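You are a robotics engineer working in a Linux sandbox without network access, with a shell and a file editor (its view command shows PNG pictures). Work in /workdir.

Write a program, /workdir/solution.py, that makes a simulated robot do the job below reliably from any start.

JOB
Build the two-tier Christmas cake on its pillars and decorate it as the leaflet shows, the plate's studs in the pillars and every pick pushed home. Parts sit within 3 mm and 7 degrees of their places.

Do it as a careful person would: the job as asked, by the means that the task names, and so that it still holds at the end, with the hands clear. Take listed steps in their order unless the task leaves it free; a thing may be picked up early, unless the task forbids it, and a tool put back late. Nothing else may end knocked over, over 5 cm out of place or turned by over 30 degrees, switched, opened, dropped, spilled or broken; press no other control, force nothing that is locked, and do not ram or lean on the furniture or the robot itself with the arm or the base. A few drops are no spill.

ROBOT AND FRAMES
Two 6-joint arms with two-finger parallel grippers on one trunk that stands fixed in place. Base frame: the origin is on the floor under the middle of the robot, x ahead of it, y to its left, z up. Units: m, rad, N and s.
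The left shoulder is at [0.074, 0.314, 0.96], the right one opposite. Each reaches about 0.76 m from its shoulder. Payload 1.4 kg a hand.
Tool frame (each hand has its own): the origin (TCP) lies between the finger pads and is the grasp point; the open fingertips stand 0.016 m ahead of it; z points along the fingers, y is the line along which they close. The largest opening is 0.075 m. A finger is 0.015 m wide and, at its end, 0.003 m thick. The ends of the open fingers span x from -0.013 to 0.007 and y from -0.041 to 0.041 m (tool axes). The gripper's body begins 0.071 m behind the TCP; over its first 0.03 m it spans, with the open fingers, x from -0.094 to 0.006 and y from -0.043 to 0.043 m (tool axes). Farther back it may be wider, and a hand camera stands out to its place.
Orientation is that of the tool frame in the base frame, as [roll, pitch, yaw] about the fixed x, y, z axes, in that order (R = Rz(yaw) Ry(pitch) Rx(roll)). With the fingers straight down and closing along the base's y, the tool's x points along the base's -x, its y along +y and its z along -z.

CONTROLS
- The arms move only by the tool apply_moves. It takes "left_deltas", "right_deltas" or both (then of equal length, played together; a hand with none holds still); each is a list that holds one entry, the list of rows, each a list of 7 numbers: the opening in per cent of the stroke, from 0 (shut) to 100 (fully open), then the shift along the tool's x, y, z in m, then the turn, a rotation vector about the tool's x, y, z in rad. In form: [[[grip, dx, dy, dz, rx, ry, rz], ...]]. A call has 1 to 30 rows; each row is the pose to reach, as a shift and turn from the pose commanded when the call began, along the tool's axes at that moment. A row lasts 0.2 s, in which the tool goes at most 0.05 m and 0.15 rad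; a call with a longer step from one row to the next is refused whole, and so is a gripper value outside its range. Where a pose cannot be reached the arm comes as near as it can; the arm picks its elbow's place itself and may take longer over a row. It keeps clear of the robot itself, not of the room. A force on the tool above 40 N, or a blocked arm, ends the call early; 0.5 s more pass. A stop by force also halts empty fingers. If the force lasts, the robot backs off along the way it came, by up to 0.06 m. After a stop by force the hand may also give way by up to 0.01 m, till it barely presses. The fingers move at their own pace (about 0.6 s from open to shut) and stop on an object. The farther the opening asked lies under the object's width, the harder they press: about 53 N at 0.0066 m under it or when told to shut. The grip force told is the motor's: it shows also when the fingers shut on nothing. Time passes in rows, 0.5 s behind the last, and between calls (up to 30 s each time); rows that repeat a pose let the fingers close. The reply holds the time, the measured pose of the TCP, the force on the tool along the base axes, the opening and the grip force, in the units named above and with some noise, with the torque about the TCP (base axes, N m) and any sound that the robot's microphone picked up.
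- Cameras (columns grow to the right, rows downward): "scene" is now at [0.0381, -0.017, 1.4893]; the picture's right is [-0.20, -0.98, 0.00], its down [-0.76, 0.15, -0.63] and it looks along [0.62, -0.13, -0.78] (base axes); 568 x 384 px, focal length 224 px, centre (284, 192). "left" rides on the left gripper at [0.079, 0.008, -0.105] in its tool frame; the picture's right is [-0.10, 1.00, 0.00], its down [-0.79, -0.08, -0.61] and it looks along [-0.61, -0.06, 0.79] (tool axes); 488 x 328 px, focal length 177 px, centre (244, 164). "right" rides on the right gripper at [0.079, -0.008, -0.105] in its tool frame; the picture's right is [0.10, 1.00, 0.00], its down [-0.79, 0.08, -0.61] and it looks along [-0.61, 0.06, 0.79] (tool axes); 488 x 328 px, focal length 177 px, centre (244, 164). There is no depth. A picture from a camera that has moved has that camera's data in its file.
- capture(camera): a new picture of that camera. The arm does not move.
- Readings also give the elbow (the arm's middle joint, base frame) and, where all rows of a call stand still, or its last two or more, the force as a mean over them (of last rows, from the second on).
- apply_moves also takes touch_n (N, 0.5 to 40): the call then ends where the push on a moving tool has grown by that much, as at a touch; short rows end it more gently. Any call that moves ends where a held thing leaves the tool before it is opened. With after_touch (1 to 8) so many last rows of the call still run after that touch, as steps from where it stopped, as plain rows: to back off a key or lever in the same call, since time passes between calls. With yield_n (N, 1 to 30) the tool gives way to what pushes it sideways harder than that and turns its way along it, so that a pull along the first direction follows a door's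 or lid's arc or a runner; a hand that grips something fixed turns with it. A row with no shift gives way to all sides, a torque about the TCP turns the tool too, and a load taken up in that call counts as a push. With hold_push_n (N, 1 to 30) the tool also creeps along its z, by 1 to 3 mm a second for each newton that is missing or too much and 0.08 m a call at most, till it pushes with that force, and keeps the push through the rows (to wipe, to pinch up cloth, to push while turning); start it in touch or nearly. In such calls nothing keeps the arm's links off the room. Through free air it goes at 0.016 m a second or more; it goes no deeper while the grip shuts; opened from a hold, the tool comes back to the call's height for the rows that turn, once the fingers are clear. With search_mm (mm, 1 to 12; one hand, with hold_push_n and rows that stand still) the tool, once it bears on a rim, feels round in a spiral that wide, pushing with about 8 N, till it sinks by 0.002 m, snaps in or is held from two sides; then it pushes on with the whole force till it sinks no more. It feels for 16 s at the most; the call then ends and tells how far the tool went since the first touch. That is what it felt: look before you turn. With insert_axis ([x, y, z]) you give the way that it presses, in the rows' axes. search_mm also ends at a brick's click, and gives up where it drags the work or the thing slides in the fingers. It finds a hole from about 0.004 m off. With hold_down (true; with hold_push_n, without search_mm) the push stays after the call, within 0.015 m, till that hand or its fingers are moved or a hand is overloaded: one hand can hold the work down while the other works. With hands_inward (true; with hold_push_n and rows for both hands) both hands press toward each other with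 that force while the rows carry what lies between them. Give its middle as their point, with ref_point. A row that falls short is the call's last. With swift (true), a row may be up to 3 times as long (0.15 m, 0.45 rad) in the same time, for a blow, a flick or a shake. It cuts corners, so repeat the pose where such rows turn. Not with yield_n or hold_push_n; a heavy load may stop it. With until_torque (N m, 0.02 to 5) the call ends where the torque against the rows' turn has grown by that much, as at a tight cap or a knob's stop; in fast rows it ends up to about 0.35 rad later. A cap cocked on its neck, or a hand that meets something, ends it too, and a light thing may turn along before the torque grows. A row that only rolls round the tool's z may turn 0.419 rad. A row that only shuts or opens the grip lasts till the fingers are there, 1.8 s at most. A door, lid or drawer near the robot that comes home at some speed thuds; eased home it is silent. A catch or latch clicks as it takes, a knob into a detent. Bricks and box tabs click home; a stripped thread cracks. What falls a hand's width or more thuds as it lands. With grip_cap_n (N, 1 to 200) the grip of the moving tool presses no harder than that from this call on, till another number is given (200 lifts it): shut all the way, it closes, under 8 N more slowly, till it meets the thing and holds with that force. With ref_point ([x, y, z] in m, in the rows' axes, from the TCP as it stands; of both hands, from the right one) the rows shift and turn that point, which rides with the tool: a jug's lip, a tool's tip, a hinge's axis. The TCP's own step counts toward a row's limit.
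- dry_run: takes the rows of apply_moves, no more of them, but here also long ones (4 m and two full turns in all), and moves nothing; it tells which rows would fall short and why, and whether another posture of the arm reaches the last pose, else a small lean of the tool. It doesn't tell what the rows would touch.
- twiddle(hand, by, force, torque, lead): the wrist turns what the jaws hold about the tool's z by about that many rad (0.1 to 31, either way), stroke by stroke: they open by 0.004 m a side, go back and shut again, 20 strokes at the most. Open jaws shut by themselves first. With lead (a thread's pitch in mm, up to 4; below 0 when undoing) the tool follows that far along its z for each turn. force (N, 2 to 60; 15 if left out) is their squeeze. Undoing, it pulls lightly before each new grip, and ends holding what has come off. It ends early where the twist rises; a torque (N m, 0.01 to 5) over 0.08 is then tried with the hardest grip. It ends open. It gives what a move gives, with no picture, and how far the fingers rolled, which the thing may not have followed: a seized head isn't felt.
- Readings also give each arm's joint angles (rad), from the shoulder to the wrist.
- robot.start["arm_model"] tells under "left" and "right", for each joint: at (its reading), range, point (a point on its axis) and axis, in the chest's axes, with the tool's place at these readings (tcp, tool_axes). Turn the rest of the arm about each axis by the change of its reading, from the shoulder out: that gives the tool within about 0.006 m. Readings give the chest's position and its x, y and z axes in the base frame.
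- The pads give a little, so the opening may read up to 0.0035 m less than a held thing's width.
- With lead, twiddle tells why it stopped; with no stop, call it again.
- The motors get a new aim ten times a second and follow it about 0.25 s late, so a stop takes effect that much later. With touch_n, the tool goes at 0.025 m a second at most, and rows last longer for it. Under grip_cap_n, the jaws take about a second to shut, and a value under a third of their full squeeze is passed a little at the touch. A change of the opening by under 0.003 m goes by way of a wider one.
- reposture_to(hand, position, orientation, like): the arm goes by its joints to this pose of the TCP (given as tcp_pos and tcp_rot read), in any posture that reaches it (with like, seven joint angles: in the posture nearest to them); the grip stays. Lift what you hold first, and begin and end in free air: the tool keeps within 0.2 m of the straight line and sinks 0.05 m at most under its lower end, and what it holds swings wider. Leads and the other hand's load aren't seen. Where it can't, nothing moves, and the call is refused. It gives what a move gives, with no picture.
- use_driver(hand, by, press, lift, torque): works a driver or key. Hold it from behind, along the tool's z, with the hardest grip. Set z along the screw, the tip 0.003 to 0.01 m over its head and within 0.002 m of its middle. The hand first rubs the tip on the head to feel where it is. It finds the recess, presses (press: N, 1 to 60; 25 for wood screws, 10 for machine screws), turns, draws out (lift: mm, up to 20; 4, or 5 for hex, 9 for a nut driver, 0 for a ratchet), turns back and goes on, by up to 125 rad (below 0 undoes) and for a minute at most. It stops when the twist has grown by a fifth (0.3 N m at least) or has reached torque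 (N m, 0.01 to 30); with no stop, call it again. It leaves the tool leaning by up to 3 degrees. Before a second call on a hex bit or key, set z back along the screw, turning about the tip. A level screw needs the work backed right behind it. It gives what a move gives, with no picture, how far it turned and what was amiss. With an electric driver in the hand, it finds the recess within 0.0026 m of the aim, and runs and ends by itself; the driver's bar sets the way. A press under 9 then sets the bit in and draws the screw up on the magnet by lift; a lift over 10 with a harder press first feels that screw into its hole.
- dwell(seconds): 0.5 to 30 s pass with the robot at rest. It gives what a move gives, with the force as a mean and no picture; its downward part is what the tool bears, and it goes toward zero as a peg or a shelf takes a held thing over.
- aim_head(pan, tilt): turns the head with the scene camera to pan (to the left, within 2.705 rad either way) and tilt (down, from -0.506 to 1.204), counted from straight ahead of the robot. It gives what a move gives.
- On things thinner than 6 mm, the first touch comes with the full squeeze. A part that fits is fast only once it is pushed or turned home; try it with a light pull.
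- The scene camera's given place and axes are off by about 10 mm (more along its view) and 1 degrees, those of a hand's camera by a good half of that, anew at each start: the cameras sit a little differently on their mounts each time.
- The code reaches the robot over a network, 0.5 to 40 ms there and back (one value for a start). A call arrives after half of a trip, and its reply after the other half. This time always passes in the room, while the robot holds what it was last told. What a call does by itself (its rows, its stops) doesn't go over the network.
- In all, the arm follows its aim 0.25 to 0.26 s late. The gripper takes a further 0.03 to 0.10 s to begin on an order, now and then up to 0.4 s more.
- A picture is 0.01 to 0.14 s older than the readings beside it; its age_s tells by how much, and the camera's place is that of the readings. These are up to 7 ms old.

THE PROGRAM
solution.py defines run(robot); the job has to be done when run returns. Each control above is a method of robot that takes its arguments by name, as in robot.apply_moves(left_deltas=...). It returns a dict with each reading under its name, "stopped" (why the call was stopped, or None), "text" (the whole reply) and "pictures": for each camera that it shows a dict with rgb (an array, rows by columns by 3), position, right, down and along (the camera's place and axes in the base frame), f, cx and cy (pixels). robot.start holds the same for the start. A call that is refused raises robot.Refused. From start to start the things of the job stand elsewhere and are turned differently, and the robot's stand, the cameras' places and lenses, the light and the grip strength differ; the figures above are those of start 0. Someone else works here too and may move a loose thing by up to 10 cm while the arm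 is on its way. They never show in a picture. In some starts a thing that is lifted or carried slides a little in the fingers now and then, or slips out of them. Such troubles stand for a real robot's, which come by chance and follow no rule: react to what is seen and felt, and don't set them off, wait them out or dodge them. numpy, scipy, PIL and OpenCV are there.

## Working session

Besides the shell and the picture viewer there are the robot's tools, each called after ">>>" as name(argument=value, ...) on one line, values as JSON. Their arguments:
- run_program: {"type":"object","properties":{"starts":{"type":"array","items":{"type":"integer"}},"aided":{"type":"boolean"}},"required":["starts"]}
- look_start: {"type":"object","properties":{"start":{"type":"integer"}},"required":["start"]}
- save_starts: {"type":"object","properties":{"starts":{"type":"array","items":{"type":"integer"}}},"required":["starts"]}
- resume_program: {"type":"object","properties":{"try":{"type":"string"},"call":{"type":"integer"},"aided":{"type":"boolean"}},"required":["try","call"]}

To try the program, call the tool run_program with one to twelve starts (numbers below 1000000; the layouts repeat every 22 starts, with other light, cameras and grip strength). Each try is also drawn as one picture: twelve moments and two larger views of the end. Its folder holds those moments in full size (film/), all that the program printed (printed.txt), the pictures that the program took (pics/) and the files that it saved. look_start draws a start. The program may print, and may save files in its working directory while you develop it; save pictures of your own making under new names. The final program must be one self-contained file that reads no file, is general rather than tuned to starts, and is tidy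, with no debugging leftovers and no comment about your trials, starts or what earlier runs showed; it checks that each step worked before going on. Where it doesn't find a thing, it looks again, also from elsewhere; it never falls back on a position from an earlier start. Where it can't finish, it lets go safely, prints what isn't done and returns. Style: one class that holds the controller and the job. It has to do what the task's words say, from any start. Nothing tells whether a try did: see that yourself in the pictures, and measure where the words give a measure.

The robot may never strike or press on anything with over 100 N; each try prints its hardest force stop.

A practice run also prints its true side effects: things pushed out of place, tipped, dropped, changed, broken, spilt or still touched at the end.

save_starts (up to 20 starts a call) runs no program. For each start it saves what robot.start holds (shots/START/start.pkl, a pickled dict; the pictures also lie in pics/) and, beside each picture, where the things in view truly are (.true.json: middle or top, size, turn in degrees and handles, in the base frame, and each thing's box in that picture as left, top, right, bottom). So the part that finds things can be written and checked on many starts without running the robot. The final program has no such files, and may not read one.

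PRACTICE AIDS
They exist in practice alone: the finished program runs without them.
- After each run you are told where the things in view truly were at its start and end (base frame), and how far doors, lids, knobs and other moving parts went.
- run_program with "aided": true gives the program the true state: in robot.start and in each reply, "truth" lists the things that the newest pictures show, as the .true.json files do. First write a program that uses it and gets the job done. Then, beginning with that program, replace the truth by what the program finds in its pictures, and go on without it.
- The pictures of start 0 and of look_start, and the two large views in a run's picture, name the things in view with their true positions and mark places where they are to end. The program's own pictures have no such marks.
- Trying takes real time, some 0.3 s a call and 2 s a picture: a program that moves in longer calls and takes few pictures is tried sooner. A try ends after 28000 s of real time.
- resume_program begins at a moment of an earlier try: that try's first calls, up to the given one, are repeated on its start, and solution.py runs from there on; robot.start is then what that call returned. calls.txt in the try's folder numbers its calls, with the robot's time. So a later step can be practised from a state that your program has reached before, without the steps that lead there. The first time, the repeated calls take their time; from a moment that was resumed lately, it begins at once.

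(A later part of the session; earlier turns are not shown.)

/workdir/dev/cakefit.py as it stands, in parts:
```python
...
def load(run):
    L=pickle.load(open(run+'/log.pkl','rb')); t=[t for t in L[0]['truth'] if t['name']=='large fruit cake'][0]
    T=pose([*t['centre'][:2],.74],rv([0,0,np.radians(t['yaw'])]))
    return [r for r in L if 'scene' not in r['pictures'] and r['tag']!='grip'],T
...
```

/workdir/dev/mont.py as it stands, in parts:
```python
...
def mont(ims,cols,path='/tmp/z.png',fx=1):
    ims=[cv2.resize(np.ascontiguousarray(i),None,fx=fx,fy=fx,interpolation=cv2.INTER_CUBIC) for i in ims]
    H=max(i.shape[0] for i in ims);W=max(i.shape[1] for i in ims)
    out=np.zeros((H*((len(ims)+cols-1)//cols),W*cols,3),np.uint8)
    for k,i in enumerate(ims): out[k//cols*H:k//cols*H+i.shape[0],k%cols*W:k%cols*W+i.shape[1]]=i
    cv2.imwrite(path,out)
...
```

```bash
cd /workdir && ls . src dev runs && cat src/a_geometry.py && cat src/b_models.py
```

```text
.:
dev
pics
runs
shots
solution.py
src
start0

dev:
G.json
build.py
bundle.py
cakefit.py
errm.py
errm2.py
fingerfit.py
geo.py
kin.py
lib.py
models.py
mont.py
partfit.py
poses.pkl
replay.py
vis.py

runs:
002_start1
003_start5
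004_start5
005_start5
006_start5
007_start13
007_start3
007_start5
008_start5
009_start5
010_start13
010_start3
010_start5
011_start13
011_start5

src:
a_geometry.py
b_models.py
c_pictures.py
d_filter.py
e_motion.py
"""Builds and decorates the two-tier Christmas cake.

One Kalman filter holds the pose of every thing together with the errors of the joints and of the
camera mounts. It is fed by fitting the outlines of simple solid models to the pictures, so parts are
steered by where they are seen to be rather than by the arms' readings.
"""
from types import SimpleNamespace as Record

import cv2
import numpy as np
from scipy.ndimage import gaussian_filter1d
from scipy.spatial import ConvexHull
from scipy.spatial.transform import Rotation

MM = 0.001
DEG = np.pi / 180
UP = np.array([0.0, 0.0, 1.0])
HANDS = ("left", "right")
JOINTS = [0, 1, 3, 4, 5, 6]


# ---------------------------------------------------------------- poses

def rotation(vector):
    return cv2.Rodrigues(np.array(vector, float))[0]


def rotation_vector(matrix):
    return Rotation.from_matrix(matrix[:3, :3]).as_rotvec()


def pose(position=(0, 0, 0), turn=(0, 0, 0)):
    """A 4x4 pose from a position and a rotation vector or matrix."""
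    T = np.eye(4)
    T[:3, :3] = turn if np.ndim(turn) == 2 else rotation(turn)
    T[:3, 3] = position
    return T


def upright(position, yaw=0.0):
    return pose(position, yaw * UP)


def from_twist(twist):
    return pose(twist[:3], twist[3:6])


def to_twist(T):
    return np.r_[T[:3, 3], rotation_vector(T)]


def inverse(T):
    return pose(-T[:3, :3].T @ T[:3, 3], T[:3, :3].T)


def place(T, points):
    return np.asarray(points) @ T[:3, :3].T + T[:3, 3]


def shifted(T, shift):
    return pose(T[:3, 3] + shift, T[:3, :3])


def adjoint(T):
    """Carries a twist from the frame T to the frame that T is given in."""
    R = T[:3, :3]
    return np.block([[R, np.cross(T[:3, 3], R.T).T], [np.zeros((3, 3)), R]])


def yaw_of(T):
    return np.arctan2(T[1, 0], T[0, 0])


def lean_of(T):
    return np.arccos(np.clip(T[2, 2], -1, 1))


def wrap(angle, period=2 * np.pi):
    return (angle + period / 2) % period - period / 2


def polar(radius, angle, z=0.0):
    return np.array([radius * np.cos(angle), radius * np.sin(angle), z])


def ramp(x, zero, one):
    return np.clip((x - zero) / (one - zero), 0, 1)


def length(vectors):
    return np.linalg.norm(vectors, axis=-1)


def hand_axes(yaw, tilt, roll=0.0):
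    """Fingers pointing along yaw, raised by tilt from straight down and rolled about themselves."""
    return rotation(yaw * UP) @ rotation([0, -tilt, 0]) @ np.diag([-1.0, 1, -1]) @ rotation(roll * UP)


# ---------------------------------------------------------------- solids (sizes in mm)

def solid(colour, points, traced=True):
    """A convex solid; the outline of a traced one is looked for in the pictures."""
    points = np.asarray(points, float) * MM
    middle = (points.max(0) + points.min(0)) / 2
    planes = np.unique(np.round(ConvexHull(points).equations, 6), axis=0)
    return Record(colour=colour, points=points, planes=planes, traced=traced, middle=middle,
                  radius=length(points - middle).max())


def lathe(profile, at=(0, 0, 0)):
    radius, z = np.array(profile, float).T
    count = 48 if radius.max() > 30 else 16
    angles = np.arange(count) * 2 * np.pi / count
    radius = radius * (1 + np.pi ** 2 / (3 * count ** 2))
    rings = [np.outer(radius, np.cos(angles)), np.outer(radius, np.sin(angles)), np.outer(z, np.ones(count))]
    return np.stack(rings, -1).reshape(-1, 3) + at


def ball(radius, at):
    angles = np.linspace(0.15, np.pi - 0.15, 9)
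    return lathe(1.01 * radius * np.c_[np.sin(angles), np.cos(angles)], at)


def box(xs, ys, zs):
    return np.array([(x, y, z) for x in xs for y in ys for z in zs], float)


def spot(radius, at):
    return lathe([(radius, 0.0), (radius, 0.05)], at)


def turned(points, vector):
    return np.asarray(points, float) @ rotation(vector).T


def drum(radius, bottom, top, rounding):
    angles = np.linspace(0, np.pi / 2, 4)
    shoulder = np.c_[radius - rounding * (1 - np.cos(angles)), top - rounding * (1 - np.sin(angles))]
    return lathe([(radius, bottom), *shoulder])


def finger(side, opening):
    stations = ((16.1, -3.9, 0, 2.6), (-10.1, -27.8, 0.6, 7.3), (-50, -66, 3.3, 23.7))
    rings = [np.array([(6.9, inner, z), (6.9, outer, z), (back, inner, z), (back, inner + 1.5, z)])
             for z, back, inner, outer in stations]
    return [solid("dark", (np.vstack(pair) + [0, opening / 2, 0]) * [1, side, 1]) for pair in zip(rings, rings[1:])]


def hand_solids(opening):
    """The fingers, their carriage, the wrist and the camera on its stalk."""
    width = max(opening / 2 + 26, 44)
    behind = [box((-92, 8), (-width, width), (-62, -48)), box((-92, 4), (-44, 44), (-90, -62)),
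              lathe([(30, -90), (30, -240)], (-44, 0, 0)), box((83, 102), (-18, 18), (-132, -108)),
              box((-20, 85), (-12, 12), (-122, -114))]
    return finger(1, opening) + finger(-1, opening) + [solid("dark", points, False) for points in behind]


def spread(millimetres, degrees):
    """Standard deviations of a twist."""
    return np.r_[np.ones(3) * millimetres * MM, np.ones(3) * degrees * DEG]


THIRDS = np.arange(3) * 120 * DEG
TABLE_Z = 0.74
CAKE_TOP, SMALL_TOP, PILLAR_TOP, PLATE_TOP, PEG_TOP, BLOCK_TOP = 87.4, 60.7, 69.8, 4.0, 37.5, 36.0
STUD, PIN, SPIKE = 10.5, 20.0, 75.0
PILLAR_HOLES = [polar(52.3, angle + 90 * DEG, CAKE_TOP) for angle in THIRDS]
HOLLY_HOLES = [polar(69.4, angle + 30 * DEG, CAKE_TOP) for angle in THIRDS]
CENTRE_HOLE = np.array([0, 0, CAKE_TOP])
LEAF = [(x, y, z) for x, half in ((0, 0), (3.2, 3), (10.8, 6.8), (18.1, 0)) for y in (-half, half) for z in (0, 3.1)]
FLAKE_ARM = [(x, y, z) for half, z in ((0, 0), (5.4, 13.6), (0, 21.6)) for x in (-half, half) for y in (-3.7, 3.7)]

# Parts have their origin where they bear on what carries them, with z up.
MODELS = {
    "table": [solid("table", box((0, 30), (-450, 450), (-0.1, 0))),
              solid("table", box((1, 600), (-580, 580), (-30, 0)), False)],
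    "cake": [solid("icing", drum(90, 36.3, CAKE_TOP, 5.3)), solid("red", lathe([(90.1, 18), (90.1, 36.3)])),
             solid("red", lathe([(94, 0), (94, 20)]), False), solid("board", lathe([(114.8, 11.3), (114.8, 11.8)])),
             *(solid("hole", spot(6.2, hole)) for hole in PILLAR_HOLES),
             *(solid("hole", spot(2.9, hole)) for hole in (CENTRE_HOLE, *HOLLY_HOLES))],
    "small cake": [solid("icing", drum(50, 24.5, SMALL_TOP, 5.5)), solid("red", lathe([(50.2, 6), (50.2, 24.5)])),
                   solid("red", lathe([(53, 0), (53, 9)]), False), solid("hole", spot(2.9, (0, 0, SMALL_TOP)))],
    "plate": [solid("white", lathe([(67.4, 0.2), (68, 0.8), (68, 3.3), (67.4, PLATE_TOP)])),
              solid("icing", lathe([(5.9, PLATE_TOP), (5.9, PEG_TOP - 3.4), (4.2, PEG_TOP)])),
              *(solid("dot", spot(2.8, polar(60.8, angle + 90 * DEG, PLATE_TOP))) for angle in THIRDS)],
    "block": [solid("wood", box((-90, 90), (-105, 105), (BLOCK_TOP - 0.1, BLOCK_TOP))),
              solid("side", box((-89, 89), (-104, 104), (0, BLOCK_TOP - 1)), False)],
    "pillar": [solid("white", lathe(profile)) for profile in (
        [(4, -SPIKE), (6.05, 4 - SPIKE), (6.05, 0)], [(10.6, 0), (10.6, 3.4), (8, 11.4)], [(8.3, 11.4), (7.4, 51.6)],
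        [(7.4, 51.6), (11.05, 58.8), (11.05, PILLAR_TOP)])],
    "tree": [solid("green", lathe(profile)) for profile in (
        [(16, 0.4), (8.9, 18.8)], [(11.9, 18.8), (5, 35.3)], [(8.1, 35.3), (0.6, 52.2)])],
    "holly": [*(solid("red", ball(5.4, polar(5, angle + 30 * DEG, 8.6))) for angle in THIRDS),
              *(solid("green", turned(LEAF, (angle - 30 * DEG) * UP)) for angle in THIRDS)],
    "snowflake": [*(solid("gold", turned(FLAKE_ARM, (0, angle, 0)) + [0, 0, 26.3]) for angle in np.arange(6) * 60 * DEG),
                  solid("gold", lathe([(5.7, 0), (5.7, 3.8)]))],
}
# The holes of the block: x, y, the height of the part's seat and the part's yaw in degrees.
BLOCK_HOLES = {"tree": (-30, -11.6, 36, 0), "snowflake": (40, -11.8, 36, 0),
               "holly 1": (-55, -79.7, 36, 0), "holly 2": (5, -79.7, 36, 40), "holly 3": (65, -79.7, 36, 80),
               "pillar 1": (-60, 70.1, 80, 0), "pillar 2": (0, 70.1, 80, 0), "pillar 3": (60, 70.1, 80, 0)}

JOINT_ERROR = np.array([0.015, 0.015, 0.02, 0.03, 0.02, 0.05])
JOINT_PLAY = np.array([0.003, 0.0025, 0.003, 0.0035, 0.0035, 0.005])
JOINT_FRICTION = np.array([0.001, 0.003, 0.005, 0.011, 0.005, 0.004])  # lead that just sets a joint going
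MODEL_ERROR = spread(0.2, 0.15)
```

```bash
cd /workdir && cat src/c_pictures.py
```

```text
# ---------------------------------------------------------------- pictures

def likeness(colour, rgb):
    """How well pixels match one of the colours of the job, from 0 to 1."""
    red, green, blue = np.moveaxis(rgb + 2, -1, 0)
    warm, yellow = (red - green) / (red + green), (green - blue) / (green + blue)
    bright = np.maximum(red, green)
    if colour in ("icing", "white", "board"):
        return ramp(warm, 0.17, 0.12) * ramp(warm, -0.08, -0.04) * ramp(yellow, 0.17, 0.11) * ramp(bright, 55, 80)
    if colour == "red":
        return ramp(warm - 0.5 * yellow, 0.2, 0.32) * ramp(bright, 35, 55)
    if colour == "green":
        return ramp(warm, -0.06, -0.18)
    if colour == "gold":
        return ramp(yellow, 0.34, 0.46) * ramp(warm, 0, 0.05) * ramp(warm, 0.36, 0.3) * ramp(bright, 40, 60)
    if colour == "wood":
        return ramp(yellow - warm, 0.0, 0.04) * ramp(yellow, 0.1, 0.15) * ramp(yellow, 0.5, 0.42) * ramp(warm, 0.04, 0.08)
    if colour == "table":
        return ramp(warm, 0.1, 0.14) * ramp(warm, 0.34, 0.28) * ramp(yellow, 0.06, 0.1) * ramp(yellow, 0.4, 0.32)
    return ramp(bright, 190, 150) * ramp(warm, 0.2, 0.13) * ramp(warm, -0.12, -0.06)


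def border(colours, inner, outer):
    """How much pairs of pixels look like the inside and outside of an outline; axis 0 goes with colours."""
    score = ramp(length(inner - outer), 4, 40)
    for colour in set(colours):
        rows = colours == colour
        a, b = inner[rows], outer[rows]
        lighter = (a.sum(-1) + 5) / (b.sum(-1) + 5)
        if colour == "hole":
            score[rows] *= ramp(lighter, 0.97, 0.88) * likeness("icing", b)
        elif colour == "dot":
            score[rows] *= ramp((a[..., 2] + 2) / (a[..., 0] + 2) - (b[..., 2] + 2) / (b[..., 0] + 2), -0.04, -0.15)
        elif colour == "dark":
            score[rows] *= likeness(colour, a) * np.maximum(ramp(lighter, 1.0, 0.85), 1 - likeness(colour, b))
        elif colour in ("wood", "table"):
            score[rows] *= likeness(colour, a) * ramp(lighter, 1.0, 1.15)
        else:
            score[rows] *= likeness(colour, a) * (1 - 0.5 * likeness(colour, b))
    return score


def pixels(view, points):
    return points[..., :2] / np.maximum(points[..., 2:], MM) * view.focal + view.centre


def rays(view, uv):
    directions = np.c_[(uv - view.centre) / view.focal, np.ones(len(uv))]
    return directions / length(directions)[:, None]


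def sample(view, uv, method=cv2.INTER_CUBIC):
    return cv2.remap(view.image, uv.astype("f4"), None, method, borderMode=cv2.BORDER_REPLICATE)


def in_view(view, uv, margin=3):
    return ((uv > margin) & (uv < np.array(view.image.shape[1::-1]) - 1 - margin)).all(-1)


def cast(directions, scene):
    """Distance and colour of what camera rays meet first; scene lists (solids, pose before the camera)."""
    nearest, colours = np.full(len(directions), np.inf), np.full(len(directions), "", "U8")
    for solids, T in scene:
        eye, local = inverse(T)[:3, 3], directions @ T[:3, :3]
        for body in solids:
            to_middle = body.middle - eye
            along = local @ to_middle
            rows = np.flatnonzero((to_middle @ to_middle - along ** 2 < body.radius ** 2) & (along > -body.radius))
            if len(rows):
                rate = local[rows] @ body.planes[:, :3].T + 1e-12
                meets = -(body.planes[:, :3] @ eye + body.planes[:, 3]) / rate
                enters = np.where(rate < 0, meets, 0).max(1)
                hit = (enters < np.where(rate > 0, meets, np.inf).min(1)) & (enters < nearest[rows])
                nearest[rows[hit]], colours[rows[hit]] = enters[hit], body.colour
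    return nearest, colours


def outline(view, solids, T, others):
    """Points along the visible outline of a thing, in its own frame, with their normals in the picture."""
    found = [np.zeros((0, 7))]
    for index, body in enumerate(solids):
        seen = place(T, body.points)
        if not body.traced or seen[:, 2].min() < 5 * MM:
            continue
        uv = pixels(view, seen)
        first = cv2.convexHull(uv.astype("f4"), returnPoints=False)[:, 0]
        second = np.roll(first, -1)
        sides = uv[second] - uv[first]
        spans = length(sides) + 1e-9
        ends = np.r_[0, np.cumsum(spans)]
        count = int(np.clip(ends[-1] / 2.5, 6, 260))
        marks = (np.arange(count) + 0.5) * ends[-1] / count
        k = np.searchsorted(ends, marks) - 1
        share = (marks - ends[k]) / spans[k]
        near, far = (1 - share) / seen[first[k], 2], share / seen[second[k], 2]
        points = (body.points[first[k]].T * near + body.points[second[k]].T * far) / (near + far)
        depth = np.full(count, abs(cv2.contourArea(uv[first].astype("f4"))) / ends[-1] * 1.5)
        found.append(np.c_[points.T, sides[k, 1] / spans[k], -sides[k, 0] / spans[k], np.full(count, index), depth])
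    found = np.vstack(found)
    found = found[in_view(view, pixels(view, place(T, found[:, :3])))]
    seen = place(T, found[:, :3])
    uv, normals, distance = pixels(view, seen), found[:, 3:5], length(seen)
    colours = np.array([solids[int(index)].colour for index in found[:, 5]], "U8")
    probes = np.vstack([rays(view, uv + gap * normals) for gap in (-np.minimum(found[:, 6:], 1.0), 0.1, 1.5)])
    own, shown = (column.reshape(3, -1) for column in cast(probes, [(solids, T)]))
    blocked = cast(probes, others)[0].reshape(3, -1).min(0)
    keep = ((shown[0] == colours) & (shown[1:] != colours).all(0) & (blocked > distance - 6 * MM)
            & (own.min(0) > distance - 25 * MM))
    return Record(points=found[keep, :3], normals=normals[keep], colours=colours[keep], depths=found[keep, 6],
                  solids=found[keep, 5].astype(int))


def find_edges(view, uv, line, reach):
    """The offset along each normal to the best edge within reach, and the trust in it."""
    steps = np.arange(-reach - 3, reach + 3.01, 0.5)
    probes = uv[:, None] + steps[:, None] * line.normals[:, None]
    tangents = line.normals[:, None, ::-1] * [1, -1]
    profile = sum(sample(view, probes + side * tangents) for side in (-0.8, 0, 0.8)) / 3
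    slope = length(gaussian_filter1d(profile, 1.3, axis=1, order=1))
    peaks = (slope >= np.roll(slope, 1, 1)) & (slope > np.roll(slope, -1, 1)) & (abs(steps) <= reach)
    fitness = border(line.colours, np.roll(profile, 3, 1), np.roll(profile, -3, 1)) * peaks * in_view(view, probes, 2)
    rows = np.arange(len(uv))
    best = np.clip((fitness * np.exp(-0.5 * (steps / reach) ** 2)).argmax(1), 1, len(steps) - 2)
    before, peak, after = (slope[rows, best + side] for side in (-1, 0, 1))
    fraction = np.clip((before - after) / np.minimum(before - 2 * peak + after, -1e-6), -1, 1)
    return steps[best] + 0.25 * fraction, ramp(fitness[rows, best], 0.03, 0.4)


def pixel_motion(view, T, points):
    """How the pixels of a thing's points move with a twist of the thing."""
    seen = place(T, points)
    lens = np.zeros((len(points), 2, 3))
    lens[:, 0, 0] = lens[:, 1, 1] = 1
    lens[:, :, 2] = -seen[:, :2] / seen[:, 2:]
    linear = (lens * view.focal / seen[:, 2, None, None]) @ T[:3, :3]
    return np.concatenate([linear, np.cross(points[:, None], linear)], 2)


def search_outline(view, line, T, spread):
    """The likeliest twist of a thing under a wide prior, by repeated sampling about the best guesses."""
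    random = np.random.default_rng(0)
    rows = random.permutation(len(line.points))[:90]
    uv, motion = pixels(view, place(T, line.points[rows])), pixel_motion(view, T, line.points[rows])
    normals, root = line.normals[rows, None], np.linalg.cholesky(spread)
    guesses = random.normal(size=(2000, 6)) * 1.3
    for _ in range(5):
        moves = (motion @ root @ guesses.T).transpose(0, 2, 1)
        scatter = np.median((moves * normals).sum(2).std(1))
        gap = np.clip(np.minimum(0.6 * scatter, line.depths[rows]), 1.2, 8)[:, None, None] * normals
        inner, outer = (sample(view, uv[:, None] + moves + side * gap, cv2.INTER_LINEAR) for side in (-1, 1))
        fitness = border(line.colours[rows], inner, outer).mean(0) - 0.008 * (guesses ** 2).sum(1)
        best = guesses[np.argsort(-fitness)[:15]]
        noise = random.multivariate_normal(np.zeros(6), 0.5 * np.cov(best.T), 600)
        guesses = np.vstack([best, best[random.integers(15, size=600)] + noise])
    return root @ best[:4].mean(0)


def fit_outline(view, solids, T, others, spread):
    """Fits a thing expected at T before the camera, with the twist covariance spread, to the picture."""
    line = outline(view, solids, T, others)
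    if len(line.points) < 8:
        return None
    across = np.einsum("ni,nij->nj", line.normals, pixel_motion(view, T, line.points))
    unsure = np.percentile(np.sqrt(((across @ spread) * across).sum(1)), 80)
    twist = np.r_[search_outline(view, line, T, spread) if unsure > 1.3 else np.zeros(6), 0.0]
    prior = np.zeros((7, 7))
    prior[:6, :6], prior[6, 6] = np.linalg.inv(spread), 1 / 0.15 ** 2  # the last unknown is the blur's bias
    for reach in (4.0, 2.5, 2.0) if unsure > 1.3 else (2.5, 2.0):
        guess = T @ from_twist(twist)
        if unsure > 1.3:
            line = outline(view, solids, guess, others)
            if len(line.points) < 8:
                return None
        uv = pixels(view, place(guess, line.points))
        offsets, trust = find_edges(view, uv, line, reach)
        slopes = np.einsum("ni,nij->nj", line.normals, pixel_motion(view, guess, line.points))
        slopes = np.c_[slopes, np.ones(len(uv))]
        measured = offsets + slopes[:, :6] @ twist[:6]
        for scale in (reach / 2, reach / 3, reach / 4, reach / 4):
            misses = measured - slopes @ twist
            weights = trust / (1 + (misses / scale) ** 2) ** 1.5 / 0.5 ** 2
            information = slopes.T @ (slopes * weights[:, None])
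            twist = np.linalg.solve(information + prior, slopes.T @ (weights * measured))
    agrees = trust * (abs(measured - slopes @ twist) < 0.8)
    return Record(twist=twist[:6], spread=np.linalg.inv(information + prior)[:6, :6], support=agrees.mean(),
                  count=len(agrees), surprise=np.sqrt(twist[:6] @ prior[:6, :6] @ twist[:6]), line=line,
                  edges=uv + offsets[:, None] * line.normals, agrees=agrees)
```

```bash
cd /workdir && cat src/d_filter.py && cat src/e_motion.py && cat dev/build.py && cat dev/replay.py && cat dev/mont.py
```

```text
class CakeBuilder:
    """The estimate of the scene, the control of the arms and the job."""

    def __init__(self, robot):
        self.robot = robot
        self.things = {}
        self.covariance = np.zeros((0, 0))
        self.arms = {hand: self.make_arm(hand) for hand in HANDS}
        self.add("head", None, pose(), np.zeros(6))
        self.add("scene camera", "head", pose(), spread((8, 8, 12), 1.0))
        for hand, arm in self.arms.items():
            self.add(hand + " arm", None, pose(), np.r_[JOINT_ERROR, JOINT_PLAY])
            self.things[hand + " arm"].hand = hand
            self.add(hand, hand + " arm", pose((-MM, 0, -4 * MM)), spread(2.5, 0.3))
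            self.add(hand + " camera", hand, arm.mount, spread((4, 4, 6.5), 0.45))
        self.take_reading(robot.start)

    # ------------------------------------------------------------ arms

    def make_arm(self, hand):
        start = self.robot.start
        model, chest = start["arm_model"][hand], pose(start["chest position"], np.transpose(start["chest axes"]))
        axes = np.array(model["axis"])[JOINTS] @ chest[:3, :3].T
        tool = pose(model["tcp"], Rotation.from_matrix(np.transpose(model["tool_axes"])).as_matrix())
        read = self.read_pose(start, hand)
        return Record(home=np.array(model["at"])[JOINTS], limits=np.array(model["range"])[JOINTS], tool=chest @ tool,
                      points=place(chest, np.array(model["point"])[JOINTS]), axes=axes / length(axes)[:, None],
                      mount=inverse(read) @ self.camera_pose(start["pictures"][hand]), command=read, grip=100.0,
                      joints=np.array(start[hand + "_joint angles"])[JOINTS], errors=np.zeros(12), opening=None,
                      bias=np.zeros(6), sense=np.zeros(6))

    @staticmethod
    def read_pose(reply, hand):
        return pose(reply[hand + "_tcp_pos"], Rotation.from_euler("xyz", reply[hand + "_tcp_rot"]).as_matrix())

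    @staticmethod
    def camera_pose(picture):
        axes = np.c_[picture["right"], picture["down"], picture["along"]]
        return pose(picture["position"], Rotation.from_matrix(axes).as_matrix())

    def chain(self, hand, joints):
        """The tool's pose at these joint angles, and each joint's point and axis."""
        arm, T, points, axes = self.arms[hand], np.eye(4), [], []
        for point, axis, angle in zip(arm.points, arm.axes, joints - arm.home):
            points.append(place(T, point))
            axes.append(T[:3, :3] @ axis)
            R = rotation(axis * angle)
            T = T @ pose(point - R @ point, R)
        return T @ arm.tool, np.array(points), np.array(axes)

    def solve(self, hand, goal, joints):
        """Joint angles near the given ones that bring the tool to goal, and the distance left."""
        limits = self.arms[hand].limits
        for _ in range(40):
            T, points, axes = self.chain(hand, joints)
            miss = np.r_[goal[:3, 3] - T[:3, 3], 0.3 * rotation_vector(goal @ inverse(T))]
            if length(miss) < 1e-5:
                break
            slopes = np.vstack([np.cross(axes, T[:3, 3] - points).T, 0.3 * axes.T])
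            step = np.linalg.solve(slopes.T @ slopes + 1e-5 * np.eye(6), slopes.T @ miss)
            joints = np.clip(joints + step * min(1, 0.4 / abs(step).max()), *limits.T)
        return joints, length(miss)

    def joint_error(self, hand):
        return self.arms[hand].errors.reshape(2, 6).sum(0)

    def true_chain(self, hand):
        return self.chain(hand, self.arms[hand].joints + self.joint_error(hand))

    def take_reading(self, reply):
        self.reading = reply
        for hand, arm in self.arms.items():
            joints = np.array(reply[hand + "_joint angles"])[JOINTS]
            self.note_joints(hand, (joints + self.solve(hand, self.read_pose(reply, hand), joints)[0]) / 2)
            if reply[hand + "_opening"] != arm.opening:
                arm.opening = reply[hand + "_opening"]
                self.things[hand].solids = hand_solids(arm.opening / MM)

    def note_joints(self, hand, joints):
        """Follows the arm's readings; the play in a joint is drawn anew as far as that joint has moved."""
        arm = self.arms[hand]
        kept = np.exp(-np.maximum(abs(joints - arm.joints) - 0.001, 0) / 0.02)
        arm.joints = joints
        arm.errors[6:] *= kept
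        rows = self.things[hand + " arm"].rows[6:]
        self.covariance[rows] *= kept[:, None]
        self.covariance[:, rows] *= kept
        self.covariance[rows, rows] += (1 - kept ** 2) * JOINT_PLAY ** 2

    # ------------------------------------------------------------ the filter

    def add(self, name, parent, T, sigmas, solids=()):
        rows = len(self.covariance) + np.arange(len(sigmas))
        self.covariance = np.pad(self.covariance, (0, len(sigmas)))
        self.things[name] = Record(rows=rows, solids=solids, hand=None)
        self.reset(name, parent, T, sigmas)

    def reset(self, name, parent, T, sigmas):
        """Forgets what was known of a thing and takes it to be at T on parent."""
        thing = self.things[name]
        thing.parent, thing.T = parent, T
        self.covariance[thing.rows] = self.covariance[:, thing.rows] = 0
        self.loosen(name, sigmas)

    def loosen(self, name, sigmas):
        rows = self.things[name].rows
        self.covariance[rows, rows] += np.square(sigmas)

    def world(self, name):
        if name is None:
            return np.eye(4)
        thing = self.things[name]
        return self.true_chain(thing.hand)[0] if thing.hand else self.world(thing.parent) @ thing.T

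    def sensitivity(self, name):
        """How a thing's twist in the base frame depends on the filter's state."""
        if name is None:
            return np.zeros((6, len(self.covariance)))
        thing = self.things[name]
        slopes = self.sensitivity(thing.parent)
        if thing.hand:
            _, points, axes = self.true_chain(thing.hand)
            slopes[:, thing.rows] = np.tile(np.vstack([np.cross(points, axes).T, axes.T]), 2)
        else:
            slopes[:, thing.rows] = adjoint(self.world(name))
        return slopes

    def relative(self, name, other):
        """How a thing's twist against another, in its own frame, depends on the filter's state."""
        return adjoint(inverse(self.world(name))) @ (self.sensitivity(name) - self.sensitivity(other))

    def attach(self, name, parent):
        """From now on the thing moves with parent."""
        thing = self.things[name]
        change = np.eye(len(self.covariance))
        change[thing.rows] = self.relative(name, parent)
        self.covariance = change @ self.covariance @ change.T
        thing.parent, thing.T = parent, inverse(self.world(parent)) @ self.world(name)

    def correct(self, slopes, before, twist, after):
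        """Takes in that a twist (slopes times the state) went from spread before to this mean and spread."""
        gain = self.covariance @ slopes.T @ np.linalg.inv(before)
        self.covariance -= gain @ (before - after) @ gain.T
        self.covariance = (self.covariance + self.covariance.T) / 2
        step = gain @ twist
        for thing in self.things.values():
            if thing.hand:
                self.arms[thing.hand].errors += step[thing.rows]
            else:
                thing.T = thing.T @ from_twist(step[thing.rows])

    # ------------------------------------------------------------ seeing

    def make_view(self, camera, picture):
        T = self.camera_pose(picture)
        if camera == "scene":
            self.things["head"].T = T
        else:
            arm = self.arms[camera]
            self.note_joints(camera, self.solve(camera, T @ inverse(arm.mount), arm.joints)[0])
        return Record(camera=camera + " camera", image=picture["rgb"].astype("f4"), focal=picture["f"],
                      centre=np.array([picture["cx"], picture["cy"]]) - 0.5)

    def fit(self, view, name):
        """Fits a thing's outline about its expected pose; None if it should not show in this view."""
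        to_camera = inverse(self.world(view.camera))
        others = [(thing.solids, to_camera @ self.world(other)) for other, thing in self.things.items()
                  if other != name and thing.solids]
        slopes = self.relative(name, view.camera)
        before = slopes @ self.covariance @ slopes.T + np.diag(MODEL_ERROR ** 2)
        result = fit_outline(view, self.things[name].solids, to_camera @ self.world(name), others, before)
        if result:
            result.slopes, result.before = slopes, before
        return result

    def observe(self, view, name):
        """True if the thing was found and taken in, False if it is missing, None if it cannot be told."""
        result = self.fit(view, name)
        if result is None:
            return None
        if result.support < 0.35 or result.surprise > 7:
            return False
        self.correct(result.slopes, result.before, result.twist, result.spread)
        return True

    # ------------------------------------------------------------ moving

    def joints_for(self, hand, goal, near=None):
        """Motor angles that put the hand truly at goal, or None where that is out of easy reach."""
        arm = self.arms[hand]
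        flange = goal @ inverse(self.things[hand].T)
        if near is None:
            outward = place(flange, (0, 0, -0.19)) - arm.points[0]
            near = np.array([-np.arctan2(outward[1], outward[0]), 0.6, 1.5, 0.2, np.pi / 2, 0])
        joints, miss = self.solve(hand, flange, near)
        motors = joints - self.joint_error(hand)
        points = self.chain(hand, motors)[1]
        stretch = length(points[3] - points[1]) / (length(points[2] - points[1]) + length(points[3] - points[2]))
        inside = np.minimum(motors - arm.limits[:, 0], arm.limits[:, 1] - motors).min()
        return motors if miss < 1e-4 and stretch < 0.988 and inside > 0.04 else None

    def send(self, hand, path, still=2, **options):
        """Takes the motors through a list of joint angles, leading each joint by what its friction needs."""
        arm, poses, before = self.arms[hand], [], self.arms[hand].joints
        for joints in path:
            arm.sense = np.clip(arm.sense + (joints - before) / 0.001 * (abs(joints - before) > 0.0005), -1, 1)
            poses.append(self.chain(hand, joints + arm.bias + arm.sense * JOINT_FRICTION)[0])
            before = joints
        return self.play(hand, poses + poses[-1:] * still, **options)

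    def play(self, hand, poses, **options):
        """Commands the poses as rows; False if the robot stopped on the way."""
        arm, rows, before = self.arms[hand], [], self.arms[hand].command
        for T in poses:
            step = to_twist(inverse(before) @ T)
            count = int(max(length(step[:3]) / 0.045, length(step[3:]) / 0.14)) + 1
            rows += [before @ from_twist(step * (k + 1) / count) for k in range(count)]
            before = T
        for first in range(0, len(rows), 30):
            part = rows[first:first + 30]
            deltas = [[arm.grip, *map(float, to_twist(inverse(arm.command) @ T))] for T in part]
            self.take_reading(self.robot.apply_moves(**{hand + "_deltas": [deltas]}, **options))
            arm.command = part[-1]
            if self.reading["stopped"]:
                arm.command, arm.bias = self.chain(hand, arm.joints)[0], np.zeros(6)
                return False
        return True

    def straight(self, hand, goal, step):
        """Motor angles along the straight way to goal, a step apart; None if it leaves the reach."""
        start, path, near = self.world(hand), [], self.arms[hand].joints
        shift, turn = goal[:3, 3] - start[:3, 3], rotation_vector(inverse(start) @ goal)
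        count = int(max(length(shift), 0.3 * length(turn)) / step) + 1
        for share in np.arange(1, count + 1) / count:
            flange = shifted(start, share * shift) @ pose(turn=share * turn) @ inverse(self.things[hand].T)
            near, miss = self.solve(hand, flange, near)
            if miss > 3 * MM:
                return None
            path.append(near - self.joint_error(hand))
        return path

    def slide(self, hand, goal, step=0.02, **options):
        path = self.straight(hand, goal, step)
        return path is not None and self.send(hand, path, **options)

    def settle(self, hand, goal, within=0.6 * MM, tries=4, step=0.01):
        """Moves to goal in free air and works off what the soft joints fall short by."""
        arm = self.arms[hand]
        for _ in range(tries):
            path = self.straight(hand, goal, step)
            if path is None or not self.send(hand, path, still=3):
                return False
            arm.bias = np.clip(arm.bias + 0.8 * (path[-1] - arm.joints), -0.04, 0.04)
            miss = to_twist(inverse(goal) @ self.world(hand))
            if max(length(miss[:3]), 0.08 * length(miss[3:])) < within:
                return True
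        return False

    def set_grip(self, hand, opening, force=None):
        """Opens or shuts the fingers to a width in m."""
        arm = self.arms[hand]
        arm.grip = float(np.clip(opening / 0.075 * 100, 0, 100))
        self.play(hand, [arm.command] * (8 if force else 2), **({"grip_cap_n": force} if force else {}))
import sys,glob
parts=sorted(glob.glob('/workdir/src/[a-z]_*.py'))
s=''.join(open(p).read() for p in parts if not (len(sys.argv)>1 and p.endswith('z_run.py')))
for p in sys.argv[1:]: s+='\n\n'+open(p).read()
open('/workdir/solution.py','w').write(s)
import sys,pickle,json,time,os; sys.path.insert(0,'dev')
from mont import mont
for f in('src/a_geometry.py','src/b_const_dev.py','src/c_pictures.py','dev/models.py','src/d_filter.py'): exec(compile(open(f).read(),f,'exec'))
np.set_printoptions(precision=4,suppress=True,linewidth=200)
if os.path.exists('dev/G.json'): G.update(json.load(open('dev/G.json')))
M=models(G); _hs=hand_solids
def hand_solids(op): return _hs(M,op*MM)
NAMES={'large fruit cake':'cake','separator plate':'plate','small fruit cake':'small','pillar block':'block','cake pillar':'pillar','holly pick':'holly','sugar fir tree':'tree','snowflake topper':'flake'}
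def setup(start,truth):
    b=CakeBuilder(Record(start=start)); n={}
    for t in sorted(truth,key=lambda t:t['name']!='pillar block'):
        k=NAMES.get(t['name'])
        if not k: continue
        n[k]=n.get(k,0)+1; name=k+(str(n[k]) if k in('pillar','holly') else '')
        if k in('cake','plate','small','block'):
            b.add(name,None,upright([*t['centre'][:2],.74],t['yaw']*DEG),spread((.3,.3,.05),(.01,.01,0 if k=='small' else .3)),M[k])
        else:
            T=upright([*t['centre'][:2],.82 if k=='pillar' else .776],t['yaw']*DEG)
            b.add(name,'block',inverse(b.world('block'))@T,spread((1.5,1.5,.05),(.7,.7,1 if k in('holly','flake') else 0)),M[k])
    return b
def draw(b,view,fits={},k=3,flip=True):
    im=cv2.resize((255*(view.image/255)**.8)[...,::-1].astype('u1'),None,fx=k,fy=k,interpolation=cv2.INTER_CUBIC)
    C=inverse(b.world(view.camera))
    for name,t in b.things.items():
        if not t.solids: continue
        others=[(x.solids,C@b.world(o)) for o,x in b.things.items() if o!=name and x.solids]
        l=outline(view,t.solids,C@b.world(name),others)
        for u in pixels(view,place(C@b.world(name),l.points)): cv2.circle(im,tuple(((u+.5)*k).astype(int)),1,(255,0,0),-1)
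    for name,f in fits.items():
        if f is not None:
            for u,a in zip(f.edges,f.agrees):
                if a>.3: cv2.circle(im,tuple(((u+.5)*k).astype(int)),1,(0,255,0),-1)
    return im[::-1,::-1] if flip and view.camera!='scene camera' else im
def replay(run,start,idx=None,verbose=True):
    L=pickle.load(open(f'runs/{run}/log.pkl','rb')); st=pickle.load(open(f'shots/{start}/start.pkl','rb'))
    truth=json.load(open(f'shots/{start}/pics/000_scene.true.json'))['things']
    b=setup(st,truth)
    for i,r in enumerate(L):
        if idx is not None and i not in idx: continue
        cam,p=list(r['pictures'].items())[0]
        if 'read' in r: b.take_reading(r['read'])
        v=b.make_view(cam,p); fits={}; s=''; t0=time.time()
        for name in ([cam] if cam!='scene' else [])+['cake','block','small','plate','tree','flake','holly1','holly2','holly3','pillar1','pillar2','pillar3']:
            if name not in b.things: continue
            f=b.fit(v,name)
            if f is None: continue
            ok=f.support>.35 and f.surprise<7
            s+=f' {name}:{f.count}/{f.support:.2f}/{f.surprise:.1f}'+('' if ok else '!')
            if ok: b.correct(f.slopes,f.before,f.twist,f.spread); fits[name]=f
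        if verbose: print(i,cam,'%.1fs'%(time.time()-t0),s)
        yield b,i,v,fits
if __name__=='__main__':
    ims=[]; show=eval(sys.argv[3])
    for b,i,v,fits in replay(sys.argv[1],int(sys.argv[2])):
        if i in show: ims.append(draw(b,v,fits)[150:,200:1250])
    mont(ims,2,'/tmp/z.png',.9)
import pickle,cv2,numpy as np,sys
def mont(ims,cols,path='/tmp/z.png',fx=1):
    ims=[cv2.resize(np.ascontiguousarray(i),None,fx=fx,fy=fx,interpolation=cv2.INTER_CUBIC) for i in ims]
    H=max(i.shape[0] for i in ims);W=max(i.shape[1] for i in ims)
    out=np.zeros((H*((len(ims)+cols-1)//cols),W*cols,3),np.uint8)
    for k,i in enumerate(ims): out[k//cols*H:k//cols*H+i.shape[0],k%cols*W:k%cols*W+i.shape[1]]=i
    cv2.imwrite(path,out)
if __name__=='__main__':
    L=pickle.load(open(sys.argv[1]+'/log.pkl','rb'))
    idx=eval(sys.argv[2]); cols=int(sys.argv[3]); fx=float(sys.argv[4])
    ims=[]
    for i in idx:
        c,p=list(L[i]['pictures'].items())[0]
        ims.append(p['rgb'][::-1,::-1,::-1] if c!='scene' else p['rgb'][...,::-1])
    mont(ims,cols,sys.argv[5] if len(sys.argv)>5 else '/tmp/z.png',fx)
```

View /workdir/start0/pics/000_scene.png

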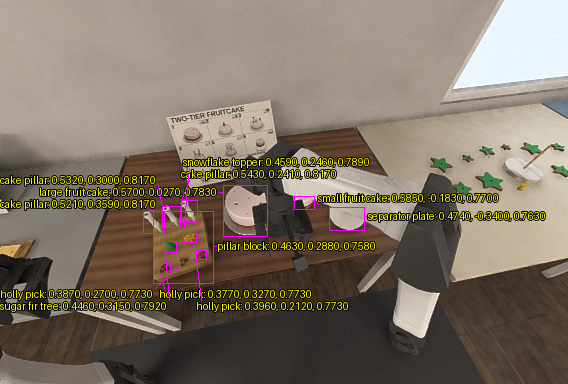

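```bash
cd /workdir && cat solution.py | tail -80; ls runs/011_start5 runs/004_start5 pics; cat shots/0/pics/000_scene.true.json | head -c 3000; python3 - <<'E'
import cv2,sys
sys.path.insert(0,'dev')
from mont import mont
import pickle
ims=[pickle.load(open(f'shots/{s}/start.pkl','rb'))['pictures']['scene']['rgb'][20:260,100:500,::-1] for s in range(0,9)]
mont(ims,3,'/tmp/z.png',1.3)
E
```

```text
            poses.append(self.chain(hand, joints + arm.bias + arm.sense * JOINT_FRICTION)[0])
            before = joints
        return self.play(hand, poses + poses[-1:] * still, **options)

    def play(self, hand, poses, **options):
        """Commands the poses as rows; False if the robot stopped on the way."""
        arm, rows, before = self.arms[hand], [], self.arms[hand].command
        for T in poses:
            step = to_twist(inverse(before) @ T)
            count = int(max(length(step[:3]) / 0.045, length(step[3:]) / 0.14)) + 1
            rows += [before @ from_twist(step * (k + 1) / count) for k in range(count)]
            before = T
        for first in range(0, len(rows), 30):
            part = rows[first:first + 30]
            deltas = [[arm.grip, *map(float, to_twist(inverse(arm.command) @ T))] for T in part]
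            self.take_reading(self.robot.apply_moves(**{hand + "_deltas": [deltas]}, **options))
            arm.command = part[-1]
            if self.reading["stopped"]:
                arm.command, arm.bias = self.chain(hand, arm.joints)[0], np.zeros(6)
                return False
        return True

    def straight(self, hand, goal, step):
        """Motor angles along the straight way to goal, a step apart; None if it leaves the reach."""
        start, path, near = self.world(hand), [], self.arms[hand].joints
        shift, turn = goal[:3, 3] - start[:3, 3], rotation_vector(inverse(start) @ goal)
        count = int(max(length(shift), 0.3 * length(turn)) / step) + 1
        for share in np.arange(1, count + 1) / count:
            flange = shifted(start, share * shift) @ pose(turn=share * turn) @ inverse(self.things[hand].T)
            near, miss = self.solve(hand, flange, near)
            if miss > 3 * MM:
                return None
            path.append(near - self.joint_error(hand))
        return path

    def slide(self, hand, goal, step=0.02, **options):
        path = self.straight(hand, goal, step)
        return path is not None and self.send(hand, path, **options)

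    def settle(self, hand, goal, within=0.6 * MM, tries=4, step=0.01):
        """Moves to goal in free air and works off what the soft joints fall short by."""
        arm = self.arms[hand]
        for _ in range(tries):
            path = self.straight(hand, goal, step)
            if path is None or not self.send(hand, path, still=3):
                return False
            arm.bias = np.clip(arm.bias + 0.8 * (path[-1] - arm.joints), -0.04, 0.04)
            miss = to_twist(inverse(goal) @ self.world(hand))
            if max(length(miss[:3]), 0.08 * length(miss[3:])) < within:
                return True
        return False

    def set_grip(self, hand, opening, force=None):
        """Opens or shuts the fingers to a width in m."""
        arm = self.arms[hand]
        arm.grip = float(np.clip(opening / 0.075 * 100, 0, 100))
        self.play(hand, [arm.command] * (8 if force else 2), **({"grip_cap_n": force} if force else {}))


def run(robot):
    np.set_printoptions(precision=1,suppress=True,linewidth=200,formatter={'float':lambda x:'%4.1f'%x})
    b=CakeBuilder(robot); rng=np.random.default_rng(1); import pickle; log=[]
    F2=np.array([0,2,0,9,4,3])*1e-3; F3=np.array([.5,3,2,11,5,4])*1e-3; DI=np.array([3,7,10,18,8,6])*1e-3
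    for h,p,yaw in(('left',[.58,-.0,.98],-30),('right',[.55,-.3,.92],0)):
        home=pose(p,hand_axes(yaw*DEG,55*DEG)); a=b.arms[h]; b.slide(h,home,.03,still=5)
        for name,F,n,gain,dither in(('plain',0*F2,6,.8,0),('comp',F2,6,.7,0),('slow',F3,14,.7,0),('dither',0*F2,4,.9,1)):
            E=[]; bias=np.zeros(6); sense=np.zeros(6)
            for i in range(6):
                goal=shifted(home,rng.normal(size=3)*.003+[0,0,.01*(-1)**i]); qg=b.solve(h,goal,a.joints)[0]; e=[]
                for k in range(4):
                    sense=np.clip(sense+(qg-a.joints)/.001*(abs(qg-a.joints)>.0007),-1,1)
                    c0=b.solve(h,a.command,a.joints)[0]; c1=qg+bias+sense*F; t=np.arange(1,n+1)/n; t=t*t*(3-2*t); q0=a.joints
                    rows=[c0+(c1-c0)*s for s in t]
                    if dither: rows+=[c1+DI*(1-j/12)*(-1)**j for j in range(12)]
                    b.play(h,[b.chain(h,r)[0] for r in rows+[c1]*3]); log.append((h,name,q0,qg,a.joints,c0,c1))
                    bias+=gain*(qg-a.joints); d=(b.chain(h,a.joints)[0]-goal)[:3,3]*1e3; e.append([length(d[:2]),abs(d[2])])
                E.append(e)
            E=np.array(E); print(h,name,'xy',np.sqrt((E[...,0]**2).mean(0)),'z',np.sqrt((E[...,1]**2).mean(0)))
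        b.slide(h,pose([.3,.4 if h=='left' else -.3,1.],hand_axes(0,20*DEG)),.04)
    pickle.dump(log,open('servo.pkl','wb'))
pics:

runs/004_start5:
calls.txt
film
film.png
log.pkl
pics
printed.txt
solution.py

runs/011_start5:
calls.txt
film
film.png
pics
printed.txt
servo.pkl
solution.py
{"time_s": 0.0, "things": [{"name": "large fruit cake", "centre": [0.57, 0.027, 0.783], "size": [0.23, 0.23, 0.087], "yaw": -101.0, "tilt": 0, "foot_top_z": [0.74, 0.827], "box": [223, 185, 267, 236]}, {"name": "cake pillar", "centre": [0.521, 0.359, 0.817], "size": [0.022, 0.022, 0.144], "yaw": -79.0, "tilt": 0, "foot_top_z": [0.745, 0.889], "box": [143, 211, 164, 233]}, {"name": "holly pick", "centre": [0.377, 0.327, 0.773], "size": [0.033, 0.032, 0.034], "yaw": -79.0, "tilt": 0, "foot_top_z": [0.756, 0.79], "box": [159, 263, 170, 273]}, {"name": "cake pillar", "centre": [0.532, 0.3, 0.817], "size": [0.022, 0.022, 0.144], "yaw": -79.0, "tilt": 0, "foot_top_z": [0.745, 0.889], "box": [162, 206, 180, 227]}, {"name": "holly pick", "centre": [0.387, 0.27, 0.773], "size": [0.033, 0.032, 0.034], "yaw": -39.0, "tilt": 0, "foot_top_z": [0.756, 0.79], "box": [179, 257, 189, 267]}, {"name": "cake pillar", "centre": [0.543, 0.241, 0.817], "size": [0.022, 0.022, 0.144], "yaw": -79.0, "tilt": 0, "foot_top_z": [0.745, 0.889], "box": [181, 200, 197, 222]}, {"name": "holly pick", "centre": [0.396, 0.212, 0.773], "size": [0.033, 0.032, 0.034], "yaw": 1.0, "tilt": 0, "foot_top_z": [0.756, 0.79], "box": [196, 250, 206, 259]}, {"name": "sugar fir tree", "centre": [0.446, 0.315, 0.792], "size": [0.032, 0.032, 0.072], "yaw": -79.0, "tilt": 0, "foot_top_z": [0.756, 0.828], "box": [165, 241, 176, 252]}, {"name": "separator plate", "centre": [0.474, -0.34, 0.763], "size": [0.136, 0.136, 0.047], "yaw": -71.0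, "tilt": 0, "foot_top_z": [0.74, 0.787], "box": [329, 207, 364, 230]}, {"name": "small fruit cake", "centre": [0.585, -0.183, 0.77], "size": [0.1, 0.1, 0.06], "yaw": -85.0, "tilt": 0, "foot_top_z": [0.74, 0.8], "box": [294, 196, 314, 209]}, {"name": "snowflake topper", "centre": [0.459, 0.246, 0.789], "size": [0.036, 0.012, 0.067], "yaw": -79.0, "tilt": 0, "foot_top_z": [0.756, 0.823], "box": [183, 233, 196, 242]}, {"name": "pillar block", "centre": [0.463, 0.288, 0.758], "size": [0.18, 0.21, 0.036], "yaw": -79.0, "tilt": 0, "foot_top_z": [0.74, 0.776], "box": [153, 211, 213, 283]}]}
```

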